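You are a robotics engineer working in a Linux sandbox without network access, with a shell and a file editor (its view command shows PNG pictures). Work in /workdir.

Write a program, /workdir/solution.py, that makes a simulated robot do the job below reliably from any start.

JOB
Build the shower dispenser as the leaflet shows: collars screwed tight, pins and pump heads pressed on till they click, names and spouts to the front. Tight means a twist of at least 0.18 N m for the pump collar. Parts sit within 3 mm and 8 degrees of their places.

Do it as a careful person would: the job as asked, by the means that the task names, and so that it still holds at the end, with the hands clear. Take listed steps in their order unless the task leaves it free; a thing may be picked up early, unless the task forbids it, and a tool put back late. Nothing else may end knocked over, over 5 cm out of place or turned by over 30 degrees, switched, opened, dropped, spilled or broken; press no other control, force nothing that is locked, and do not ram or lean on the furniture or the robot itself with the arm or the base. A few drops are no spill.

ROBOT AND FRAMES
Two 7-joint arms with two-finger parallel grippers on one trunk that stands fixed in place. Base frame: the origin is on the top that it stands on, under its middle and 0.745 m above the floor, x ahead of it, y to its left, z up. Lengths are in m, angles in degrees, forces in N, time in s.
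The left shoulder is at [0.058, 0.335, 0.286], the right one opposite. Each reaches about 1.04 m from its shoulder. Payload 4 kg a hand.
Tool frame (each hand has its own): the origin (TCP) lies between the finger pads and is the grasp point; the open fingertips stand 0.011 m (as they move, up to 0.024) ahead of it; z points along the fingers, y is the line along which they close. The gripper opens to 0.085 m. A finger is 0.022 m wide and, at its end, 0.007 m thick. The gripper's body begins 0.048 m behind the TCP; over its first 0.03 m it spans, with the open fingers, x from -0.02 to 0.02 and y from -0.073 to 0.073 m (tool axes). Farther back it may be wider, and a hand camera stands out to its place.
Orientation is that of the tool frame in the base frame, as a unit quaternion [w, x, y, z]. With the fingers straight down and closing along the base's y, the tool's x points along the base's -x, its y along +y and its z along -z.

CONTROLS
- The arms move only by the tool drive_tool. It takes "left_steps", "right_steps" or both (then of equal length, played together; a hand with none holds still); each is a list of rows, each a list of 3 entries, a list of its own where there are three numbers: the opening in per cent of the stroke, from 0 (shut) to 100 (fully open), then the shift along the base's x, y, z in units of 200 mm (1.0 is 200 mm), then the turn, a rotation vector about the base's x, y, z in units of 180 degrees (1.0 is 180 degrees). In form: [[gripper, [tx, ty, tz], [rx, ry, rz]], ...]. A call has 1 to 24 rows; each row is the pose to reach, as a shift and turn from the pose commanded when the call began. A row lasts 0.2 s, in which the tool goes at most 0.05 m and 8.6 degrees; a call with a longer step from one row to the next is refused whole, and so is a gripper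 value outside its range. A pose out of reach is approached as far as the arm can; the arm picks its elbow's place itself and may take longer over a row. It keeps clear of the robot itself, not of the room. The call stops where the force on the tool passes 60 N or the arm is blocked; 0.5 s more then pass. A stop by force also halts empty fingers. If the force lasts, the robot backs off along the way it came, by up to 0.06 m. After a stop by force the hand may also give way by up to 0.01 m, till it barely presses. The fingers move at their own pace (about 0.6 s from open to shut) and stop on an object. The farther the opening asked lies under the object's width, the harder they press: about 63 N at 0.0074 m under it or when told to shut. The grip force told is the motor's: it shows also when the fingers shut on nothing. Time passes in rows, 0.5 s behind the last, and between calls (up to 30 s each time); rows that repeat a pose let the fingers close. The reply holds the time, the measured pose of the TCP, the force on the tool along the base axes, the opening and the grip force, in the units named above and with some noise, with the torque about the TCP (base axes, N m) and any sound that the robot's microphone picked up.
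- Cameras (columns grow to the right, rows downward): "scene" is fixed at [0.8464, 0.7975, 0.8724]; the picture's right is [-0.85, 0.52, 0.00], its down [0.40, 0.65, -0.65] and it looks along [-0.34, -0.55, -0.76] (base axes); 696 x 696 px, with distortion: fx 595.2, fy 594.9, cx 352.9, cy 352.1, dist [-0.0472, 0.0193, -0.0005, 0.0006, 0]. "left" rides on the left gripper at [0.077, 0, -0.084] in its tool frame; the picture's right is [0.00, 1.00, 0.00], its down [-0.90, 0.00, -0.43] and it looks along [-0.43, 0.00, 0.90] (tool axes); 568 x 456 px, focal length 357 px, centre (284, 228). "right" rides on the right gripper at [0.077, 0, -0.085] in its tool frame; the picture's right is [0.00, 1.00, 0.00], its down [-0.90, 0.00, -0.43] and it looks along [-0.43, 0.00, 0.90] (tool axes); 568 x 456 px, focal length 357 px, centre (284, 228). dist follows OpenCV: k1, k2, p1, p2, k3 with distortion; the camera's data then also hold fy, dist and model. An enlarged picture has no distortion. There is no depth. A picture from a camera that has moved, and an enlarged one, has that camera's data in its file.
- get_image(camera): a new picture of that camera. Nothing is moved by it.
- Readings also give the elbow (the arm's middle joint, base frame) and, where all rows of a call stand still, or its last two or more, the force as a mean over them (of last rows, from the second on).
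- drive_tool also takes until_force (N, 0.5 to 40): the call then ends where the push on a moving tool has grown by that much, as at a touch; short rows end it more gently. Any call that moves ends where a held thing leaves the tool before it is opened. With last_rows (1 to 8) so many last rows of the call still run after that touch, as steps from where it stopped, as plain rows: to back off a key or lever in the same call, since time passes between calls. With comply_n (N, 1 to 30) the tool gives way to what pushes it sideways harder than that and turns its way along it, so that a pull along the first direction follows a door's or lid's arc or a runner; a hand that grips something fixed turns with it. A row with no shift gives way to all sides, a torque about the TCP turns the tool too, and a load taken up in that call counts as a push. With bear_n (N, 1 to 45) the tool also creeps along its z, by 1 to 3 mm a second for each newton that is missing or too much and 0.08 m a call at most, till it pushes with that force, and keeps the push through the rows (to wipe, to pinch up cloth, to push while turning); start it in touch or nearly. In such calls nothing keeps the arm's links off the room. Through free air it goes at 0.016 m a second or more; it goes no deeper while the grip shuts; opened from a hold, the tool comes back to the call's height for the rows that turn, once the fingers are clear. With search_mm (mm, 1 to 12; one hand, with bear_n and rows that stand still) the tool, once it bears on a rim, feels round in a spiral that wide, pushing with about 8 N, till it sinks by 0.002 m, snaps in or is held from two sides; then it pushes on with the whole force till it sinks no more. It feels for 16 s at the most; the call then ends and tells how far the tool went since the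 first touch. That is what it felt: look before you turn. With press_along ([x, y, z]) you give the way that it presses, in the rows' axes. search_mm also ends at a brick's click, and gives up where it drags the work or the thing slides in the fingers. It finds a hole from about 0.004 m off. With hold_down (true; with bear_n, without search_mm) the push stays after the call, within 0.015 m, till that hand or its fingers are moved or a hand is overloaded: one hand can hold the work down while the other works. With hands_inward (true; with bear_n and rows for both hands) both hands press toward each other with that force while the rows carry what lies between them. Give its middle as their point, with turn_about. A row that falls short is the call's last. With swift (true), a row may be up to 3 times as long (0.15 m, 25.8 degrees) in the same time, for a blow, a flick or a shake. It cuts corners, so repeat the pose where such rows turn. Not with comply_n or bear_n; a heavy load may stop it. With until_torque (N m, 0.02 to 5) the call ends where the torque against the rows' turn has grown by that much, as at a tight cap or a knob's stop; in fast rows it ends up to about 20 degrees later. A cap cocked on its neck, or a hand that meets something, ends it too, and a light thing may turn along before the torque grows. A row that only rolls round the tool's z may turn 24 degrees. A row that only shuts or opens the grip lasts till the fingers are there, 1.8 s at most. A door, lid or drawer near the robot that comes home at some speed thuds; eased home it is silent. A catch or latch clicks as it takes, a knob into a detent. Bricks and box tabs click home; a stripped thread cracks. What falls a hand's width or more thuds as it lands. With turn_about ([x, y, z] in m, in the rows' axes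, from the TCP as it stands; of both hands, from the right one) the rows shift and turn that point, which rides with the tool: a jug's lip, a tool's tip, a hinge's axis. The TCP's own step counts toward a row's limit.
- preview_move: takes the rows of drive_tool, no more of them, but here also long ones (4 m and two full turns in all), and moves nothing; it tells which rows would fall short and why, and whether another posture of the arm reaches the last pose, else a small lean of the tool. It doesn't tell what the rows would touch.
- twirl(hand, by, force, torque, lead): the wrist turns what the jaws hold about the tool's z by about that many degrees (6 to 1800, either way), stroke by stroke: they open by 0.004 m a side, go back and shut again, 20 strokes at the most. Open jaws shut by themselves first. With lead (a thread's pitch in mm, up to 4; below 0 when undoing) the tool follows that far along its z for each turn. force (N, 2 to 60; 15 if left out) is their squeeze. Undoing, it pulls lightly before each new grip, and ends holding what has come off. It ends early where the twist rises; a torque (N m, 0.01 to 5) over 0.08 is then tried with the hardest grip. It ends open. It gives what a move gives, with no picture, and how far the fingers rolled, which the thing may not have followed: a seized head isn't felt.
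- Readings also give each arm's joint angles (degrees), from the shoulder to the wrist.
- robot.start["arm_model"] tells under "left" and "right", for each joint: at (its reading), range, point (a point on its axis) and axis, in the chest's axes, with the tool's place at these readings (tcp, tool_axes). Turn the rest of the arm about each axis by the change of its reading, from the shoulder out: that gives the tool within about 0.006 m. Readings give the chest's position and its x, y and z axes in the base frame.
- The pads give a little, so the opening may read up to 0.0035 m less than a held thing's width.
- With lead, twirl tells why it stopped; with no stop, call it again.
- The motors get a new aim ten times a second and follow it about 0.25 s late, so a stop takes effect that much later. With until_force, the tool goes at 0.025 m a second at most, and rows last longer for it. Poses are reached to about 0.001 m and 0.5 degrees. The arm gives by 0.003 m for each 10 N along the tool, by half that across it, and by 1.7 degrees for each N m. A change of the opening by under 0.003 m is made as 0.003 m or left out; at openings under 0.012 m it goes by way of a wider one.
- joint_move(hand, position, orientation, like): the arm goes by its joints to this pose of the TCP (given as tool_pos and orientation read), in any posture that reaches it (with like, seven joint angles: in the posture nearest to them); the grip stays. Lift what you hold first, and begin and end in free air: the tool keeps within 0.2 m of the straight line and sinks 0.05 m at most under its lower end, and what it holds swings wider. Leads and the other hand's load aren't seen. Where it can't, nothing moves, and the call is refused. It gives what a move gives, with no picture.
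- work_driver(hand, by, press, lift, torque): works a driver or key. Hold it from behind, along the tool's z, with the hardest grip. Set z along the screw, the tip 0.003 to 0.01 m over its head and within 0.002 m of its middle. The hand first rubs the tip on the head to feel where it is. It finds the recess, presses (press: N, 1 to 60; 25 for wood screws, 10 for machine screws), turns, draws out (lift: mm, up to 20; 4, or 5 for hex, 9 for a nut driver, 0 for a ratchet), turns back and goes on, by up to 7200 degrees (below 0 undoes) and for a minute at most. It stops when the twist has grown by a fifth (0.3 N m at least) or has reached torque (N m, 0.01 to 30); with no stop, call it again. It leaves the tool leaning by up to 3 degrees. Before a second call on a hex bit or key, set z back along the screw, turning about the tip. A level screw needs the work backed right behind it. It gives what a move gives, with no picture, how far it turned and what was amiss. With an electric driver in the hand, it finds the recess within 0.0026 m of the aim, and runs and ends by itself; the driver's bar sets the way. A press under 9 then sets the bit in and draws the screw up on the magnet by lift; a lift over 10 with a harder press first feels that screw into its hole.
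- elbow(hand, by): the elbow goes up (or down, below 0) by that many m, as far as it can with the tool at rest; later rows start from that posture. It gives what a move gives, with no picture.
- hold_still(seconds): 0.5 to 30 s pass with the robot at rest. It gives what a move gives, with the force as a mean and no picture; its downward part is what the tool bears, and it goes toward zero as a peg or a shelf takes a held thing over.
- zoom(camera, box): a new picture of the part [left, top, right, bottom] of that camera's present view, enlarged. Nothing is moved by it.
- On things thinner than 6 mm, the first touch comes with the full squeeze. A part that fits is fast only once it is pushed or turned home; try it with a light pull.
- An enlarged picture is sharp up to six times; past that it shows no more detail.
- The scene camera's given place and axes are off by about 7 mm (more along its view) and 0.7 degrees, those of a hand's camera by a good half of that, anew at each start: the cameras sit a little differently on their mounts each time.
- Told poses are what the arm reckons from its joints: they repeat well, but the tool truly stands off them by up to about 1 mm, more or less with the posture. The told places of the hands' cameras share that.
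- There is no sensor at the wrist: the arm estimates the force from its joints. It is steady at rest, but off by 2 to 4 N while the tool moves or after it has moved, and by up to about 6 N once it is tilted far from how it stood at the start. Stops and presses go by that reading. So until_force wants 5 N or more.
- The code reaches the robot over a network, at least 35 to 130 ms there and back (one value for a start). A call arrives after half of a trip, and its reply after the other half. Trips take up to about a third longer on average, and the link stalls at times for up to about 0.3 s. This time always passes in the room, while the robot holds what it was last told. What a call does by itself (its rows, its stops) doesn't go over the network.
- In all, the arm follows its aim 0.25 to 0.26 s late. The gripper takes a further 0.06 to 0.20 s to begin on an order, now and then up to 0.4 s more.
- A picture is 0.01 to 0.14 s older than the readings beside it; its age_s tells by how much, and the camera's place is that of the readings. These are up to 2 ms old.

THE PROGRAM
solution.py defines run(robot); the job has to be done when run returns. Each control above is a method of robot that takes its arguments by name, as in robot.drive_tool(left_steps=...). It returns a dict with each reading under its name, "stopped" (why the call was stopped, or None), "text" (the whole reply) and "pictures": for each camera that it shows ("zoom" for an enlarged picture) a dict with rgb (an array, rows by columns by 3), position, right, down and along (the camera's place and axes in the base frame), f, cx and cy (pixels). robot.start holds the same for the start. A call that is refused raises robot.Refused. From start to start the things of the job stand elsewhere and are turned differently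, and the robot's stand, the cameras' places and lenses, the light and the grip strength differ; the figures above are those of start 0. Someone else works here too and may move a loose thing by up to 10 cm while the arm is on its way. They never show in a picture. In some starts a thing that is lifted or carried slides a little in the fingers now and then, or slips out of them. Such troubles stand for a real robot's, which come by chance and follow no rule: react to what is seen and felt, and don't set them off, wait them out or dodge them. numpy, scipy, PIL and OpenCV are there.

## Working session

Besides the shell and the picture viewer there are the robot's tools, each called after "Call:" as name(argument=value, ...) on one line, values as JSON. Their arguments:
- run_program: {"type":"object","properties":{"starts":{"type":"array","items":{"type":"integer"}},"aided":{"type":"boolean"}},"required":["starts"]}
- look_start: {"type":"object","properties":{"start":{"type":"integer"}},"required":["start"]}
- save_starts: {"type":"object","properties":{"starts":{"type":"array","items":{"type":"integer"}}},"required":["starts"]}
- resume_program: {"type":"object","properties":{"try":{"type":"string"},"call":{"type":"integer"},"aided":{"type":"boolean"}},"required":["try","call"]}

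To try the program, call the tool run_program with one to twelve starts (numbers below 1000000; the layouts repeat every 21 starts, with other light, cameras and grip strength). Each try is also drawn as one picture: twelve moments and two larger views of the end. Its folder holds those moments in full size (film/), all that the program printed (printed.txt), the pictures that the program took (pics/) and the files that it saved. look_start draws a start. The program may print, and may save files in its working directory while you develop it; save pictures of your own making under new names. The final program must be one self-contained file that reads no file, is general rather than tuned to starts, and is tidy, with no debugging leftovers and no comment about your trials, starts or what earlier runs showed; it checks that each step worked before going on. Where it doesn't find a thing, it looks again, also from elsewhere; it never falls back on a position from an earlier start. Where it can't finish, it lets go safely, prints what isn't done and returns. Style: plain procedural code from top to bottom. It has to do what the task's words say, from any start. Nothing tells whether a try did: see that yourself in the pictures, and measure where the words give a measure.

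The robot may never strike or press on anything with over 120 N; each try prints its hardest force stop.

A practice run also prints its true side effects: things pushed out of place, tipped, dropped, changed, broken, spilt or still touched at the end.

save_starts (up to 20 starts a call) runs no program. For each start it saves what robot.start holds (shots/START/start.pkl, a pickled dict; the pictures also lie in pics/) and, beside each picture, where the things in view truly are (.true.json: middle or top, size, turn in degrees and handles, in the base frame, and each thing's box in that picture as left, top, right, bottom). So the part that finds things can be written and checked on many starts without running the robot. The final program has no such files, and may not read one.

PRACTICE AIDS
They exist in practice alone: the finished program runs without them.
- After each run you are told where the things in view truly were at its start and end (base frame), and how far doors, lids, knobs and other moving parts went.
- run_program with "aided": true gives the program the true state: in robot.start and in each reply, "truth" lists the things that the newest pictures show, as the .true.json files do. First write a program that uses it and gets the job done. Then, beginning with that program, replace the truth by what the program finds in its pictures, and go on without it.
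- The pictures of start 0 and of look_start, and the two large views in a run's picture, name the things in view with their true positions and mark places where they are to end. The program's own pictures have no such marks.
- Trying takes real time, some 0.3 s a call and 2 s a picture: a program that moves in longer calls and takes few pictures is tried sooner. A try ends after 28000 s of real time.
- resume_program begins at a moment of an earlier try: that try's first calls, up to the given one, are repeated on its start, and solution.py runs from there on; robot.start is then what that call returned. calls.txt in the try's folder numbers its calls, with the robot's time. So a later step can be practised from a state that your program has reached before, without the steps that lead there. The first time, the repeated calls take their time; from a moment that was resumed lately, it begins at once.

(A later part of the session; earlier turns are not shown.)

```bash
cd /workdir && ls dev && wc -l dev/p*.py && sed -n 280,340p runs/023_start22/log.txt
```

```text
a.py
b.py
ba.py
bak020
bak022
base.pkl
base2.pkl
build.py
d1.py
d2.py
d3.py
d4.py
d5.py
dv.py
e1.py
e2.py
e3.py
eye21.pkl
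fl.sh
g1.py
g2.py
g3.py
g4.py
g5.py
gd.py
gf.py
gfeat.pkl
ghosts.pkl
gr.py
gr0.pkl
gr1.pkl
gs.py
gv.py
jm.py
lg.sh
m1.py
m10.py
m11.py
m12.py
m13.py
m14.py
m2.py
m3.py
m4.py
m5.py
m6.py
m7.py
m8.py
m9.py
mini.py
mkres.py
mont.py
names.py
odd.sh
ov.py
p0_head.py
p1_geom.py
p2_parts.py
p3_fit.py
p3b_search.py
p4_arm.py
p5_move.py
p6_look.py
p7_plan.py
p8_work.py
p9_run.py
sol_019.py
sub.py
t1.py
t2.py
tb.py
tb2.py
tp.py
tp2.py
tp3.py
x0.py
x1.py
x2.py
x3.py
xs.py
     9 dev/p0_head.py
   211 dev/p1_geom.py
   145 dev/p2_parts.py
   164 dev/p3_fit.py
   135 dev/p3b_search.py
   113 dev/p4_arm.py
   236 dev/p5_move.py
   429 dev/p6_look.py
   196 dev/p7_plan.py
   462 dev/p8_work.py
   102 dev/p9_run.py
  2202 total
 158  285.2  plan drip trough ('right', '11.7', 60.0, 'W[  35.1 -300.6   25.7  179.8  -45.1   90.1]', 'W[  32.6 -347.8   97.6 -180.    45.   -90. ]', '0.0', True) cpu0.1
 161  289.0   snap right #103 f373
 161  289.0   last look 0.9482779881705551 0.7266666666666667 (0.3001546080722419, 0.04632036984311383)
 165  295.0  take drip trough leg -> True cpu0.1
 167  307.3   travel right W[  32.6 -347.6  137.7 -180.    45.   -90. ] drip trough -> True cpu0.1
 169  308.4   snap right #104 f370
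 169  308.4   look_in_hand drip trough right -> True cpu0.0
 169  308.4   choose_goal drip trough leg True -> True cpu0.0
 171  311.7   short 3.567460709682436
 174  315.3  put drip trough leg -> True cpu0.2
 174  315.3  plan drip trough ('left', '12.3', 19.0, 'W[  53.1 -307.1  107.1 -180.   -75.   -90. ]', 'W[  80.9  -17.1   37.2 -180.    15.   -90. ]', '0.7', False) cpu0.4
 176  320.1  travel right W[-313.2 -859.3  418.   180.     0.   -70.2] -> True cpu0.0
 181  332.8  travel left W[  53.1 -239.5  125.3 -180.   -75.   -90. ] -> True cpu0.0
 183  333.9   snap left #105 f403
 183  333.9   inspected 0.6188800996346158 way3 W[  34.4 -337.4   90.3  -90.    -0.1   -0.4]
 186  336.2   snap left #106 f415
 187  337.3   recognise drip trough left [ 520.59 -119.54  102.  ] 12 -> (0.86,way3,W[  34.3 -322.    90.2   89.9   -0.2    0.1]) cpu0.3
 187  337.3   recognise drip trough left [ 520.59 -119.54  102.  ] 12 -> (0.85,way3,W[  32.9 -323.3   89.8   89.9   -0.1    1.2]) cpu0.6
 187  337.3   examined 0.5830971593347788 0.8629783040902792 way3 W[  33.1 -322.9   89.9   89.8   -0.     1.5]
 187  337.3  inspect drip trough left -> True cpu1.5
 189  339.7  snap left #107 f357
 189  339.7  plan drip trough ('right', '12.6', 19.0, 'W[  13.4 -354.6  107.1  180.   -74.8   91.6]', 'W[ 80.9 -17.1  37.2 180.   15.  -90. ]', '0.7', False) cpu0.4
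 195  355.8  travel left W[-309.6  439.7  418.   180.     0.    69.8] -> True cpu0.0
 197  365.0  travel right W[  15.2 -422.1  125.5  180.   -74.8   91.6] -> True cpu0.0
 199  366.1   snap right #108 f408
 199  366.1   inspected 0.9599453863160331 way3 W[  33.2 -321.8   90.1   89.9   -0.     0.2]
 202  368.4   snap right #109 f416
 203  369.6   recognise drip trough right [ 521.29 -120.13  101.92] 12 -> (0.67,way3,W[  29.4 -313.7   89.9   90.     0.   -87.6]) cpu1.0
 203  369.6   recognise drip trough right [ 521.29 -120.13  101.92] 12 -> (0.94,way3,W[  32.3 -320.9   90.1   90.1   -0.     0.7]) cpu0.7
 203  369.6   examined 0.8988521413341604 0.9035900624398592 way3 W[  32.9 -322.3   90.5   90.1   -0.     0.9]
 203  369.6  inspect drip trough right -> True cpu2.8
 205  373.2  snap right #110 f357
 205  373.2  plan drip trough ('right', '12.0', 19.0, 'W[  12.9 -353.9  107.5  179.9  -75.    91. ]', 'W[ 80.9 -17.1  37.2 180.   15.  -90. ]', '0.7', False) cpu0.5
 208  377.6   snap right #111 f374
 208  377.6   last look 0.9783965466602634 0.7848101265822784 (0.08406298966450175, 0.38477236876078763)
 212  382.8  take drip trough leg -> True cpu0.1
 216  402.8   travel right W[ 80.9 -16.9  72.6 180.   15.  -90. ] drip trough -> True cpu1.9
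 218  403.9   snap right #112 f357
 219  403.9   snap right #113 f357
 219  403.9   look_in_hand drip trough right -> True cpu0.0
 219  403.9   base [-2.3 -0.8  0.2  0.  -0.1 -0.2]
 219  403.9   choose_goal drip trough leg True -> True cpu0.0
 221  407.6   ## drive_tool {'stopped': 'stopped in row 3 (right hand): the force on the tool changed by as much as was asked; the commanded pose now l'} [-0.8, -1.3, 1.0] 0.0028 45.3
 222  411.8    ## drive_tool {'stopped': 'stopped in row 2 (right hand): the force on the tool passed its limit at 60 N (the readings are from after the', 'the right tool went since the first touch': [-0.0027, -0.0022, -0.0036]} [0.8, -1.1, 2.4] 0.0028 45.6
 222  411.8   feel_round right -> None cpu0.0
 222  411.8   short 2.4597963343243094
 225  415.3  put drip trough leg -> True cpu2.2
 227  416.4  snap right #114 f357
 228  416.4  snap right #115 f431
 231  418.9  snap right #116 f448
 231  418.9  base [ 0.2 -0.6 -0.1 -0.1  0.1  0.1]
 231  418.9  measured W[  59.5   -0.     6.1    0.1    0.1 -179.9] 0.9772984298647056
 231  418.9  done drip trough W[  59.5   -0.     6.1    0.1    0.1 -179.9]
 231  418.9  ===== drip grid
 231  418.9  plan drip grid ('left', '5.9', 52.0, 'W[ 107.2 -278.9   35.   179.9    0.3  -89.8]', 'W[  60.4  -20.    43.8 -180.     0.   -90. ]', '5.8', False) cpu2.6
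 235  432.6  travel right W[-308.8 -859.2  417.  -179.9    0.   -70. ] -> True cpu0.0
 238  439.9  travel left W[ 107.3 -279.4  105.   179.9    0.3  -89.8] -> True cpu0.0
 240  441.1   snap left #117 f382
 240  441.1   inspected 0.939804777488623 way0 W[ 108.1 -259.4   -0.3    0.2    0.1    0.2]
 240  441.1  inspect drip grid left -> True cpu0.1
 241  441.1  snap left #118 f357
```

```bash
cd /workdir && cat dev/p8_work.py
```

```text
# ---------------------------------------------------------------- picking up

def step_aside(hand, part):
    """Move the hand a little to the side for a second view of a part, to the dispenser's front if it can. Tells whether there was room."""
    start, world, options = ARMS[hand]['aim'], obstacles(hand), []
    for rank, (x, y) in enumerate(((60, 0), (40, 0), (-45, 0), (0, 45), (0, -45))):
        T = shift(*WORK[:3, :3] @ [x, y, 12]) @ start
        view = dict(LENSES[hand], told=T @ MOUNT, blockers=[(fingers(width(hand)), T)])
        options.append((0.08 * rank - min(share_shown(view, part['body'], part['pose'], standing(part)), 0.7), T))
    for _, T in sorted(options, key=first):
        q = settle(hand, joints(hand)[None], T)[0]
        if len(postures(hand, T)[0]) and room(hand, q) > 8 and way_room(hand, joints(hand), q, hand_cloud(width(hand))[::3], world) > 8:
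            return not glide(hand, T)
    return False


def locate(part, views, pose, shifts, slack):
    """Fit a part freely to the views, from the best of the shifts from a pose. Gives how well it agrees, and the pose."""
    others, body, best = standing(part), part['body'], (0.0, None)
    scores = np.mean([scan(view, body, pose, shifts, slack, others) for view in views], 0) - 0.004 / slack * np.linalg.norm(shifts * [1, 1, 0.2], axis=1)
    for _ in range(3):
        start = shifts[scores.argmax()]
        scores[np.linalg.norm(shifts - start, axis=1) < 4 * slack] = -1
        T = fit([(view, body) for view in views], shift(*start) @ pose, (2, 2, 3, 3, 3, 4), slack * np.array([3, 2.4, 2]), others)[0]
        T = fit([(view, body) for view in views], T, (2, 2, 3, 3, 3, 4), (1, 0.7, 0.5, 0.4, 0.3), others)[0]
        colour = 'paper' if part['colour'] == 'black' else part['colour']
        score = np.average([agreement(view, body, colour, T, others) for view in views], weights=[share_shown(view, body, T, others) + 0.05 for view in views])
        if score > best[0] + 0.02:
            best = score, T
    return best


def measure(part, hand, least=LIKELY):
    """Look from two sides at a part that is in the dispenser and note its pose. Tells whether it was seen there."""
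    wide, views = snap(hand, around(BASE, WORK)), [snap(hand, around(part['body'], part['pose'], 15))]
    if step_aside(hand, part):
        views.append(snap(hand, around(part['body'], part['pose'], 15)))
    sight_base([wide] + views)
    pose, near, heights = part['pose'], np.arange(-2, 2.1, 0.5), np.arange(-2, min(part['entry'], 30) + 3) - offset(part)[2]
    found = [locate(part, views, pose, lattice(near, near, heights), 0.5)]
    if found[0][0] < CERTAIN:
        found.append(locate(part, views, pose, lattice(range(-10, 11, 2), range(-44, 45, 2), heights[::2]) @ WORK[:3, :3].T, 1.2))
    if found[0][0] < PLAIN and part['kind'] == 'plate':
        shifts = lattice((-1, 0, 1), range(-8, 9), heights) @ WORK[:3, :3].T
        found += [locate(part, views, tipped(part, pose, 'x', tilt), shifts, 0.8) for tilt in (-24, -12, 12, 24)]
    score, T = max(found, key=lambda pair: pair[0] + 0.05 * (pair is found[0]))
    log('measured', _s(T), score)
    if score > least:
        put_down(part, None, T, views[-1])
    return score > least


def examine(part, hand, view, way, T):
    """Look at a loose part from a second side too, and see whether it lies otherwise than at T. Gives how well it agrees, the way and the pose."""
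    here, core, views = ARMS[hand]['aim'], where(part), [view]
    if step_aside(hand, part):
        views.append(snap(hand, around(part['body'], part['pose'], 22)))
        glide(hand, here)
    best = noted = weigh(views, part, way, T)
    for view in views:
        best = max(best, weigh(views, part, *recognise(part, view, core, 12)[1:]), key=first)
    for view in views:
        if 0.25 < best[0] < PLAIN:
            aslant = weigh(views, part, *recognise_anyhow(part, view, core)[1:])
            if aslant[0] > best[0] and max(gap(aslant[2], best[2])) > 4:
                best = aslant
    log('examined', noted[0], best[0], _s(best[1]), _s(best[2]))
    return best if best[0] > noted[0] + 0.04 else noted


def inspect(part, hand):
    """Look at a part from where the hand stands and note how it lies. Tells whether it is where it was thought to be."""
    way, core, score = part['rest'], where(part), 0.0
    if way:
        view, others = snap(hand, around(part['body'], part['pose'], 22)), standing(part)
        score, T = refine_anyhow(view, part, part['pose'], others) if way is part['anyhow'] else refine(view, part, way, part['pose'], others)
        log('inspected', score, _s(way), _s(T))
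        if score < PLAIN or part['lost_near'] is not None:
            score, way, T = examine(part, hand, view, way, T)
    else:
        here = ARMS[hand]['aim']
        seen = measure(part, hand)
        glide(hand, here)
        if seen:
            return True
    if score < CERTAIN:
        lose(part, core if part['lost_near'] is None else part['lost_near'])
        part['mistaken'].append(core)
        if seek(part, snap(hand), np.vstack([tiles(core, 1), over_dispenser()]), max(score + 0.05, SURE), True):
            if score < DOUBTFUL or np.linalg.norm(where(part) - core) > 10:
                return False
        if score < DOUBTFUL:
            return False
        part['mistaken'].pop()
    put_down(part, way, T, view)
    return True


def lose(part, near):
    part.update(pose=None, grip=None, lost_near=np.array([near[0], near[1], MAT_TOP]))


def review(part, hand):
    """Look at the loose things round a part, and search for those that are gone. Tells whether the hand has stayed where it was."""
    view, gone = snap(hand), []
    for other in PARTS:
        way, T = other['rest'], other['pose']
        if other is not part and way and way is not other['anyhow'] and T is not None and np.linalg.norm(where(other) - where(part)) < 170:
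            others = standing(other)
            if share_shown(view, way['body'], T, others) > 0.75:
                score, T = refine(view, other, way, T, others)
                log('review', other['name'], score, gap(T, other['pose'])) if score < 0.75 else 0
                if score > CERTAIN:
                    put_down(other, way, T)
                elif score < 0.35 and not other['done']:
                    lose(other, where(other))
                    gone.append(other)
    gone = [other for other in gone if not seek(other, view, tiles(other['lost_near'], 1))]
    if gone:
        survey(gone)
    return not gone


def hopeful():
    """Whether it is worth going on: the part at hand has not used up its time for thought, and the arms have not run into things."""
    return time.process_time() < STATE['give_up'] and STATE['bumps'] < 2


def find(part):
    """Look for a part that is not where it was: with the scene camera, then from above."""
    lost, view = part['lost_near'] is not None, overview()
    if any(seek(part, view, spots, SURE, lost) for spots in regions(lost)):
        return True
    part['lost_near'] = part['lost_near'] if lost else WORK[:3, 3].copy()
    stations = apply(WORK, [(x, y, 0) for x, y in ((50, 0), (50, -250), (50, 250), (-90, 0), (-90, -300), (-90, 300), (50, -480), (50, 480))])
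    stations = sorted([part['lost_near'], *stations], key=lambda station: np.linalg.norm(station - part['lost_near']))
    for (skip, least, anyhow), station in itertools.product(((0, SURE, lost), (4, DOUBTFUL, True)), stations):
        hand = hopeful() and look_from(station, 380, skip)
        if hand:
            view = snap(hand)
            if any(seek(part, view, spots, least, anyhow) for spots in regions(anyhow)):
                return True
    return False


def back_off(hand):
    """Draw the hand back along its fingers."""
    T = ARMS[hand]['aim']
    return glide(hand, T @ shift(0, 0, -20), 10) or glide(hand, T @ shift(0, 0, -HOVER))


def come_over(part):
    """Plan a part's next leg, and bring the hand over the part till a close look bears the plan out. Gives the leg, or None."""
    seen, leg, before, looks = False, None, None, 0
    for _ in range(24):
        if not hopeful() or part['pose'] is None and not find(part):
            return None
        leg, before = plan(part, leg if leg and max(gap(before, part['pose'])) < 20 else None), part['pose']
        if leg is None:
            hand = looks < 2 and look_from(where(part), 220, 3 * looks, part)
            if not hand:
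                return None
            seen = inspect(part, hand) and review(part, hand)
            looks += seen
            continue
        hand, hover = leg['hand'], part['pose'] @ leg['G'] @ shift(0, 0, -HOVER)
        far, turned = gap(tool(hand), hover)
        if seen and far < 15 and turned < 12:
            return leg
        open_to(hand, leg['opening'])
        arrived = use(hand) and travel(hand, hover)
        if not arrived:
            part['failed'] += [(hand, part['pose'] @ leg['G'])] * 3
        seen = arrived and inspect(part, hand) and review(part, hand)
    return None


def holding(part, leg):
    return max(leg['across'] - part['squeeze'], 0) + 1 < width(leg['hand']) < leg['across'] + 3.5


def still_there(part, hand):
    """Whether a last look from close by shows a part where it was noted."""
    way, others = part['rest'], standing(part)
    body, colour = (way['body'], colour_of(part, way)) if way else (part['body'], 'paper')
    view = snap(hand, around(part['body'], part['pose'], 15))
    T = fit([(view, body)], part['pose'], (1.5, 1.5, 1, 1, 1, 1.5), (1.5, 1, 0.7, 0.5), others)[0]
    score, shown = agreement(view, body, colour, T, others), share_shown(view, body, T, others)
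    log('last look', score, shown, gap(T, part['pose']))
    return score > 0.5 or shown < 0.15


def take(part, leg):
    """Grip a part and lift it. Tells whether the hand got hold of it."""
    hand, hold = leg['hand'], part['pose'] @ leg['G']
    open_to(hand, leg['opening'])
    if not glide(hand, hold @ shift(0, 0, -30), 20, until_force=10) and (mishaps(part, hand, hold) > 4 or still_there(part, hand)):
        glide(hand, hold, 4.5, until_force=7)
    missed = apply(inverse(hold), tool(hand)[:3, 3])
    if missed[2] > -1.5:
        set_opening(hand, leg['across'] - part['squeeze'])
        if holding(part, leg):
            T, lift = ARMS[hand]['aim'], lift_height(part)
            part.update(grip=shift(-missed[0], 0, -missed[2]) @ inverse(leg['G']), pose=None, mistaken=[])
            glide(hand, raised(T, 12), 6) or glide(hand, raised(T, lift), 25)
            return True
        set_opening(hand, leg['opening'])
    part['failed'].append((hand, hold))
    glide(hand, hold @ shift(0, 0, -HOVER), 15)
    return False


# ---------------------------------------------------------------- putting down

def held(part, view):
    return view['tool'] @ part['grip']


def look_in_hand(part, view):
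    """See how a part sits in the fingers. Tells whether it is there."""
    body, axes, expected = part['body'], view['tool'], held(part, view)
    T = fit([(view, body)], expected, (1.5, 0.3, 0.5, 0.7, 1.5, 1), (1.5, 1.2, 0.8, 0.5, 0.3, 0.3), axes=axes)[0]
    score = agreement(view, body, part['colour'], T)
    if score < SURE or gap(T, expected)[0] > 1.5:
        reach = 8 + int(0.3 * np.abs(apply(part['grip'], corners(body))[:, 0]).max())
        shifts = lattice(range(-reach, reach + 1), [0], range(-10, 15)) @ axes[:3, :3].T
        pivot = axes @ shift(0, 0, 14)
        turned = [pivot @ turn('y', tilt) @ inverse(pivot) @ expected for tilt in range(-30, 31, 3)]
        scores = np.array([scan(view, body, U, shifts, 0.8) for U in turned]) - 0.04 / reach * np.linalg.norm(shifts, axis=1)
        for row in np.argsort(-scores.max(1))[:4]:
            U = shift(*shifts[scores[row].argmax()]) @ turned[row]
            U = fit([(view, body)], U, (3, 0.3, 3, 0.7, 4, 1), (1.5, 1.2, 0.8, 0.5, 0.3, 0.3), axes=axes)[0]
            agrees = agreement(view, body, part['colour'], U) - 0.03
            if agrees > score:
                score, T = agrees, U
    if score > 0.4:
        part['grip'] = inverse(axes) @ T
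    return score > 0.4


def sight_base(views, in_hand=()):
    """Note the pose of the dispenser, with all that sits in it, as a hand's camera sees it, unless too little of it shows."""
    others = [thing for thing in standing() if thing is not FIXED['base']] + list(in_hand)
    if max(len(edge_points(view, BASE, WORK, others)[0]) for view in views) < 100:
        return
    level, shifts = levelled(WORK), 0.5 * lattice(range(-7, 8), range(-7, 8), [0])
    scores = np.mean([scan(view, BASE, level, shifts, 0.5, others) for view in views], 0) - 0.01 * np.linalg.norm(shifts, axis=1)
    T = fit([(view, BASE) for view in views], shift(*shifts[scores.argmax()]) @ level, (3, 3, 1.5, 0.15, 0.15, 1), (1.2, 1, 0.8, 0.6, 0.5, 0.4), others)[0]
    for part in PARTS:
        if part['pose'] is not None and part['rest'] is None:
            part['pose'] = T @ inverse(WORK) @ part['pose']
    set_base(T)


def sight_place(part, hand):
    """Look at a held part and at its place. Gives how the place is shifted by the part under it, or None if the held part is not seen."""
    below, mouth = part['onto'], raised(WORK @ part['place'], min(part['entry'], 30))
    wide = snap(hand, around(BASE, WORK))
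    close = snap(hand, np.vstack([around(part['body'], tool(hand) @ part['grip']), around(part['body'], mouth)]))
    if not look_in_hand(part, close):
        return None
    in_hand = [(part['body']['solids'], held(part, close))]
    sight_base([wide, close], in_hand)
    if not below:
        return np.eye(4)
    others, top = standing(below) + in_hand, [0, 0, below['body']['hi'][2]]
    T = align(close, below['body'], below['pose'], 0.3, others=others)
    below['pose'] = fit([(close, below['body'])], T, (2, 2, 0.1, 0.2, 0.2, 0.5), (1, 0.7, 0.5, 0.4, 0.3), others)[0]
    return shift(*(apply(below['pose'], top) - apply(WORK @ below['place'], top))[:2], 0)


def as_it_hangs(part, world):
    """Goals on the mat for a held part, with the fingers straight down however it may sit in them."""
    for spot, yaw in itertools.product(free_spots(world), range(0, 360, 60)):
        T = turn('z', yaw) @ DOWN @ part['grip']
        under = np.r_[apply(T, part['core'])[:2], placed(part_cloud(part), [T])[:, 2].min()]
        yield dict(pose=shift(*spot - under) @ T, way=part['anyhow'], entry=10, drop=30)


def choose_goal(part, leg, keep=True):
    """Keep a leg's goal if the part can go there as it now sits in the fingers, or else choose another. Tells whether there is one."""
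    PLANNED.clear()
    world, G = surroundings(part), inverse(part['grip'])
    home = goals_at(part, WORK @ part['place']) * (keep and not leg['goal']['way'])
    stops = (goal for T, way in stopovers(part, world) for goal in goals_at(part, T, way))
    for goals in ([leg['goal']] * keep, home, stops, as_it_hangs(part, world)):
        best = np.inf
        for goal in sorted(goals, key=lambda goal: (goal['pose'] @ G)[2, 2]):
            lean = angle((goal['pose'] @ G)[:3, 2], [0, 0, -1])
            if lean < 77 and lean / 20 + 0.5 < best:
                cost, height = landing(part, leg['hand'], G, leg['across'], goal, world)
                if cost + lean / 20 < best:
                    best, choice = cost + lean / 20, dict(goal=goal, height=height)
        if best < np.inf:
            leg.update(choice)
            return True
    return False


def feel_round(hand):
    """Feel round for the way in, from where a held part bears on a rim."""
    drive(hand, [ARMS[hand]['aim']] * 2, bear_n=10, search_mm=3, press_along=[0, 0, -1])
    ARMS[hand]['aim'] = tool(hand)


def push_home(hand, most):
    """Push straight down from a touch, harder and harder up to most newtons. Tells whether a click was heard."""
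    start, clicks = tool(hand), STATE['clicks']
    for _ in range(16):
        lacking = most - STATE['reply'][hand + '_ft_force'][2]
        if lacking < 0 or STATE['clicks'] > clicks or tool(hand)[2, 3] < start[2, 3] - 18:
            break
        drift = (tool(hand) - start)[:2, 3]
        if glide(hand, shift(*-0.6 * drift, -np.clip(0.3 * lacking, 1.5, 4)) @ ARMS[hand]['aim']):
            break
    glide(hand, frame(np.r_[start[:2, 3], tool(hand)[2, 3]], start[:3, :3]))
    return STATE['clicks'] > clicks


def lower(part, leg, T, attempt):
    """Lower a held part till the tool is at T or the part stops. Tells whether it may be let go there."""
    hand, goal = leg['hand'], leg['goal']
    if glide(hand, raised(T, goal['entry'] + 6), 5, until_force=7) and tool(hand)[2, 3] > T[2, 3] + goal['entry'] + 8:
        return False
    glide(hand, raised(T, leg['height']), 4, until_force=7)
    if not goal['way'] and holding(part, leg):
        if tool(hand)[2, 3] - T[2, 3] > goal['drop'] + 1 + 5 * part['clicks'] * (not attempt):
            feel_round(hand)
        if part['clicks'] and tool(hand)[2, 3] - T[2, 3] < part['entry'] - 4 * (part['kind'] == 'pin') + 1:
            part['fast'] = push_home(hand, 50 if T[2, 2] < -0.95 else 14)
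    short = tool(hand)[2, 3] - T[2, 3]
    log('short', short)
    if short < leg['height'] - 1 and not part['clicks']:
        glide(hand, raised(ARMS[hand]['aim'], leg['height'] - short))
    return part['fast'] or holding(part, leg) and short < (leg['height'] + 10 if goal['way'] else goal['drop'] + 1)


def let_go(part, leg):
    set_opening(leg['hand'], leg['across'] + LET_GO)
    near = tool(leg['hand'])[:3, 3]
    back_off(leg['hand'])
    lose(part, near)


def put(part, leg):
    """Carry a held part to its leg's goal, or else to a stopover, and let it go there. Tells whether that was done."""
    hand, tries = leg['hand'], 0
    for _ in range(10):
        goal = leg['goal']
        arrived = holding(part, leg) and travel(hand, raised(goal['pose'] @ inverse(part['grip']), goal['entry'] + 30), part)
        if not holding(part, leg):
            return False
        if arrived and not goal['way']:
            error = sight_place(part, hand)
        else:
            error = np.eye(4) if look_in_hand(part, snap(hand, around(part['body'], tool(hand) @ part['grip'], 15))) else None
        if not choose_goal(part, leg, tries < 4):
            return False
        if arrived and (error is not None or goal['way']) and leg['goal'] is goal:
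            there = goal['pose'] if goal['way'] else error @ goal['pose']
            T = there @ inverse(part['grip'])
            if lower(part, leg, T, tries):
                let_go(part, leg)
                if goal['way'] is not part['anyhow']:
                    put_down(part, goal['way'], there)
                return True
            glide(hand, raised(T, goal['entry'] + 30), 15)
            if goal['way'] and holding(part, leg):
                FIXED['unknown thing %d' % len(FIXED)] = [rod(25, 0, 25)], shift(*apply(there, part['core'])[:2], MAT_TOP)
        tries = 0 if tries == 4 else tries + 1
    return False


# ---------------------------------------------------------------- checking and fastening

def offset(part):
    """How far a part is off its place, in the work frame."""
    return apply(inverse(WORK) @ part['pose'], part['core']) - apply(part['place'], part['core'])


def askew(part):
    """By how many degrees a part is turned or tilted from its place."""
    T = inverse(WORK) @ part['pose']
    turned = abs(wrap(heading(T[:, 0]) * part['turns'])) / max(part['turns'], 1)
    return max(turned, angle(T[:3, 2], [0, 0, 1]))


def seated(part):
    """Whether a part sits in its place, or as far in as it goes before it is pressed or screwed home."""
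    if part['pose'] is None or part['rest']:
        return False
    aside, high, slack = np.linalg.norm(offset(part)[:2]), offset(part)[2], 1.5 * bool(part['onto'] or part['fast'])
    return aside < 2.7 + 2.5 * slack and askew(part) < 6 + slack and high < 2.7 + (part['rests_at'] + 6) * bool(part['rests_at']) * (not part['fast'])


def come_upright(part, tips, opening):
    """Bring a hand with its fingers straight down over a part in the dispenser, and look at the part.

    Gives the hand and the pose that has the fingertips on the part's axis at the height tips over the mat, or None.
    """
    world, options = surroundings(part), []
    for hand, yaw in itertools.product(HANDS, range(0, 360, 30)):
        T = WORK @ shift(*part['place'][:2, 3], tips + fingertip(opening)) @ turn('z', yaw) @ DOWN
        if hand_room(T, opening - 2, opening, world) > 0.5:
            cost = max(arm_cost(raised(T, up), hand, world) for up in (0, HOVER))
            options.append((cost + (hand != STATE['busy']) + gap(tool(hand), T)[1] / 200, hand, T))
    for cost, hand, T in sorted(options, key=first)[:3]:
        open_to(hand, opening)
        if cost < np.inf and use(hand) and travel(hand, raised(T, HOVER)) and measure(part, hand):
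            if not seated(part):
                return None
            top = apply(part['pose'], [0, 0, part['body']['hi'][2]])
            T = frame(np.r_[top[:2], WORK[2, 3] + tips + fingertip(opening)], T[:3, :3])
            glide(hand, raised(T, HOVER - 15))
            return hand, T
    return None


def press(part):
    """Press a pin or a head home with the shut fingertips."""
    stance = come_upright(part, part['place'][2, 3] + part['body']['hi'][2], 0)
    if stance:
        hand, T = stance
        glide(hand, raised(T, offset(part)[2] + 8), 15)
        glide(hand, raised(T, -3), 4, until_force=7)
        part['fast'] = push_home(hand, 52) or tool(hand)[2, 3] < T[2, 3] + 1.5
        back_off(hand)


TWIST, LEAST_TWIST = 0.3, 0.23
PITCH = 3.0
SWEEP = 120


def roll_to(hand, place, wrist):
    """Roll the upright tool till its last joint stands at the angle wrist, and bring it to the place."""
    start, by = ARMS[hand]['aim'], wrist - ARMS[hand]['sense'][6] * joints(hand)[6]
    count = int(abs(by) / 7) + 1
    shares = (np.arange(count) + 1) / count
    upright = (turn('z', heading(start[:, 0]) + 180) @ DOWN)[:3, :3]
    drive(hand, [frame(start[:3, 3] + k * (place - start[:3, 3]), upright) @ turn('z', k * by) for k in shares])


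def tighten(part):
    """Screw a collar down till the twist has risen to TWIST, in strokes that keep the wrist far from its limits."""
    stance = come_upright(part, 108.7, 42)
    if stance:
        hand, T = stance
        high = offset(part)[2]
        roll_to(hand, ARMS[hand]['aim'][:3, 3], -SWEEP / 2)
        if not glide(hand, raised(frame(T[:3, 3], ARMS[hand]['aim'][:3, :3]), np.clip(high - 3, 0, 4)), 8, until_force=10):
            for _ in range(13):
                stopped = command('twirl', hand=hand, by=SWEEP, force=20, torque=TWIST, lead=PITCH)['stopped']
                ARMS[hand].update(aim=tool(hand), opening=width(hand))
                log('stroke', joints(hand), six(inverse(WORK) @ tool(hand)))
                if stopped:
                    slips_at = re.search(r'about ([0-9.]+) N m', stopped)
                    part['fast'] = 'torque asked' in stopped or bool(slips_at) and float(slips_at[1]) >= LEAST_TWIST
                    break
                high -= PITCH * SWEEP / 360
                roll_to(hand, raised(T, np.clip(high - 3, 0, 4))[:3, 3], -SWEEP / 2)
        back_off(hand)
```

```bash
cd /workdir && sed -n 235,282p runs/023_start22/log.txt | cut -c1-260; grep -n "^22[0-3]\b" runs/023_start22/calls.txt | cut -c1-600; ls runs/023_start22 | head -20
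```

```text
 126  219.6  blue bottle W[ -35.  -175.4   -0.    -0.2   -0.1    0.2] [0] False
 126  219.6  locking bar W[155.2   0.4  10.1   0.   -0.    0. ] [0] False
 126  219.6  first pin W[180.1 195.6  23.    0.   -0.   -0. ] [0] False
 126  219.6  second pin W[172.1 252.8   7.5   0.   89.9 -62.4] [1] False
 126  219.6  pump of the green bottle W[-35.3 339.3  98.    0.1  -0.1  -0. ] [0] False
 126  219.6  pump of the orange bottle W[-35.3 257.3  98.    0.   -0.   -0. ] [0] False
 126  219.6  pump of the blue bottle W[-35.2 175.4  98.   -0.   -0.    0. ] [0] False
 126  219.6  collar of the green bottle W[ 30.2 175.2   0.    0.    0.    0. ] [0] False
 126  219.6  collar of the orange bottle W[ 30.2 339.3   0.    0.    0.    0. ] [0] False
 126  219.6  collar of the blue bottle W[ 12.2 254.4   0.   -0.    0.   -0. ] [0] False
 126  219.6  head of the green bottle W[ 90.  339.7   0.   -0.   -0.   -0.3] [0] False
 126  219.6  head of the orange bottle W[ 89.9 175.4   0.   -0.   -0.   -0. ] [0] False
 126  219.6  head of the blue bottle W[ 90.  257.6   0.   -0.   -0.   -0.1] [0] False
 126  219.6  empty tube W[180.2 265.5  -0.    0.   -0.   -0. ] [0] True
 126  219.6  ===== drip trough
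 126  219.6  plan drip trough ('left', '3.2', 19.0, 'W[  53.7 -272.5   31.9  180.    -0.1  -90. ]', 'W[  80.9  -12.    37.9 -180.     0.   -90. ]', '0.0', False) cpu0.4
 130  229.7  travel left W[  53.7 -272.4  101.9  180.    -0.1  -90. ] -> True cpu0.0
 132  230.8   snap left #95 f364
 132  230.8   inspected 0.9930254782227025 way0 W[  31.4 -260.9   -0.1   -0.2    0.1   -0.1]
 132  230.8  inspect drip trough left -> True cpu0.1
 133  230.8  snap left #96 f357
 133  230.8  plan drip trough ('left', '2.7', 19.0, 'W[  52.  -272.8   31.8  179.9   -0.2  -90.1]', 'W[  80.9  -12.    37.9 -180.     0.   -90. ]', '0.0', False) cpu0.1
 134  233.5   MOVED drive_tool drip trough [  30. -261.    8.] -> [  35. -291.    8.] tilt 0 0 yaw 90.0 90.0 in tool [ 31.  -8. -40.] dist 59
 136  234.6   snap left #97 f357
 136  234.6   TRUTH unknown drip trough [  35. -291.    8.] 90.0 0 off 30
 136  234.6   last look 0.2790403765227146 0.6470588235294118 (0.20064704888052382, 0.3545592710682862)
 137  236.0  take drip trough leg -> False cpu0.1
 137  236.0  plan drip trough ('left', '3.7', 19.0, 'W[  52.  -248.8   31.7 -179.9    0.2   89.9]', 'W[ 80.9  12.   37.9 180.    0.   90. ]', '0.0', False) cpu0.1
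 140  247.8  travel left W[  52.2 -248.5  101.7 -179.9    0.2   89.9] -> True cpu0.0
 142  248.9   snap left #98 f366
 142  248.9   inspected 0.5094345327051417 way0 W[  36.5 -266.9    0.1   -0.2    0.2    0. ]
 145  251.6   snap left #99 f379
 146  252.7   recognise drip trough left [519.23 -50.04  19.94] 12 -> (0.69,way3,W[  28.3 -224.    90.    90.    -0.    86.7]) cpu0.6
 146  252.7   recognise drip trough left [519.23 -50.04  19.94] 12 -> (0.62,way0,W[  36.4 -277.6   -0.2    0.     0.1    0.1]) cpu0.7
 146  252.7   recognise_anyhow drip trough left [519.23 -50.04  19.94] -> (0.93,way-1,W[  36.5 -289.6   16.8 -179.6    0.5  180. ]) cpu4.7
 146  252.7   examined 0.5104749690457496 0.9256465518499739 way-1 W[  36.5 -289.8   16.   180.     0.2 -180. ]
 146  252.7  inspect drip trough left -> True cpu6.7
 148  260.3  snap left #100 f357
 148  260.3  plan drip trough ('right', '12.8', 60.0, 'W[  36.5 -297.4   25.5  179.8  -45.    90.2]', 'W[  32.6 -347.8   97.6 -180.    45.   -90. ]', '0.0', True) cpu4.4
 152  275.2  travel left W[-309.6  439.7  418.   180.     0.    69.8] -> True cpu0.0
 155  284.1  travel right W[  36.3 -346.9   75.   179.8  -45.    90.2] -> True cpu0.0
 157  285.2   snap right #101 f361
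 157  285.2   inspected 0.882170193195343 way-1 W[  35.1 -292.9   16.2  179.9    0.1  180. ]
 157  285.2  inspect drip trough right -> True cpu0.1
 158  285.2  snap right #102 f357
 158  285.2  plan drip trough ('right', '11.7', 60.0, 'W[  35.1 -300.6   25.7  179.8  -45.1   90.1]', 'W[  32.6 -347.8   97.6 -180.    45.   -90. ]', '0.0', True) cpu0.1
 161  289.0   snap right #103 f373
 161  289.0   last look 0.9482779881705551 0.7266666666666667 (0.3001546080722419, 0.04632036984311383)
220:220 406.1 s drive_tool
221:221 407.6 s drive_tool
222:222 411.8 s drive_tool
223:223 413.1 s drive_tool
calls.txt
film
film.png
log.txt
pics
printed.txt
solution.py
texts.txt
v001.pkl
v002.pkl
v003.pkl
v004.pkl
v005.pkl
v006.pkl
v007.pkl
v008.pkl
v009.pkl
v010.pkl
v011.pkl
v012.pkl
```

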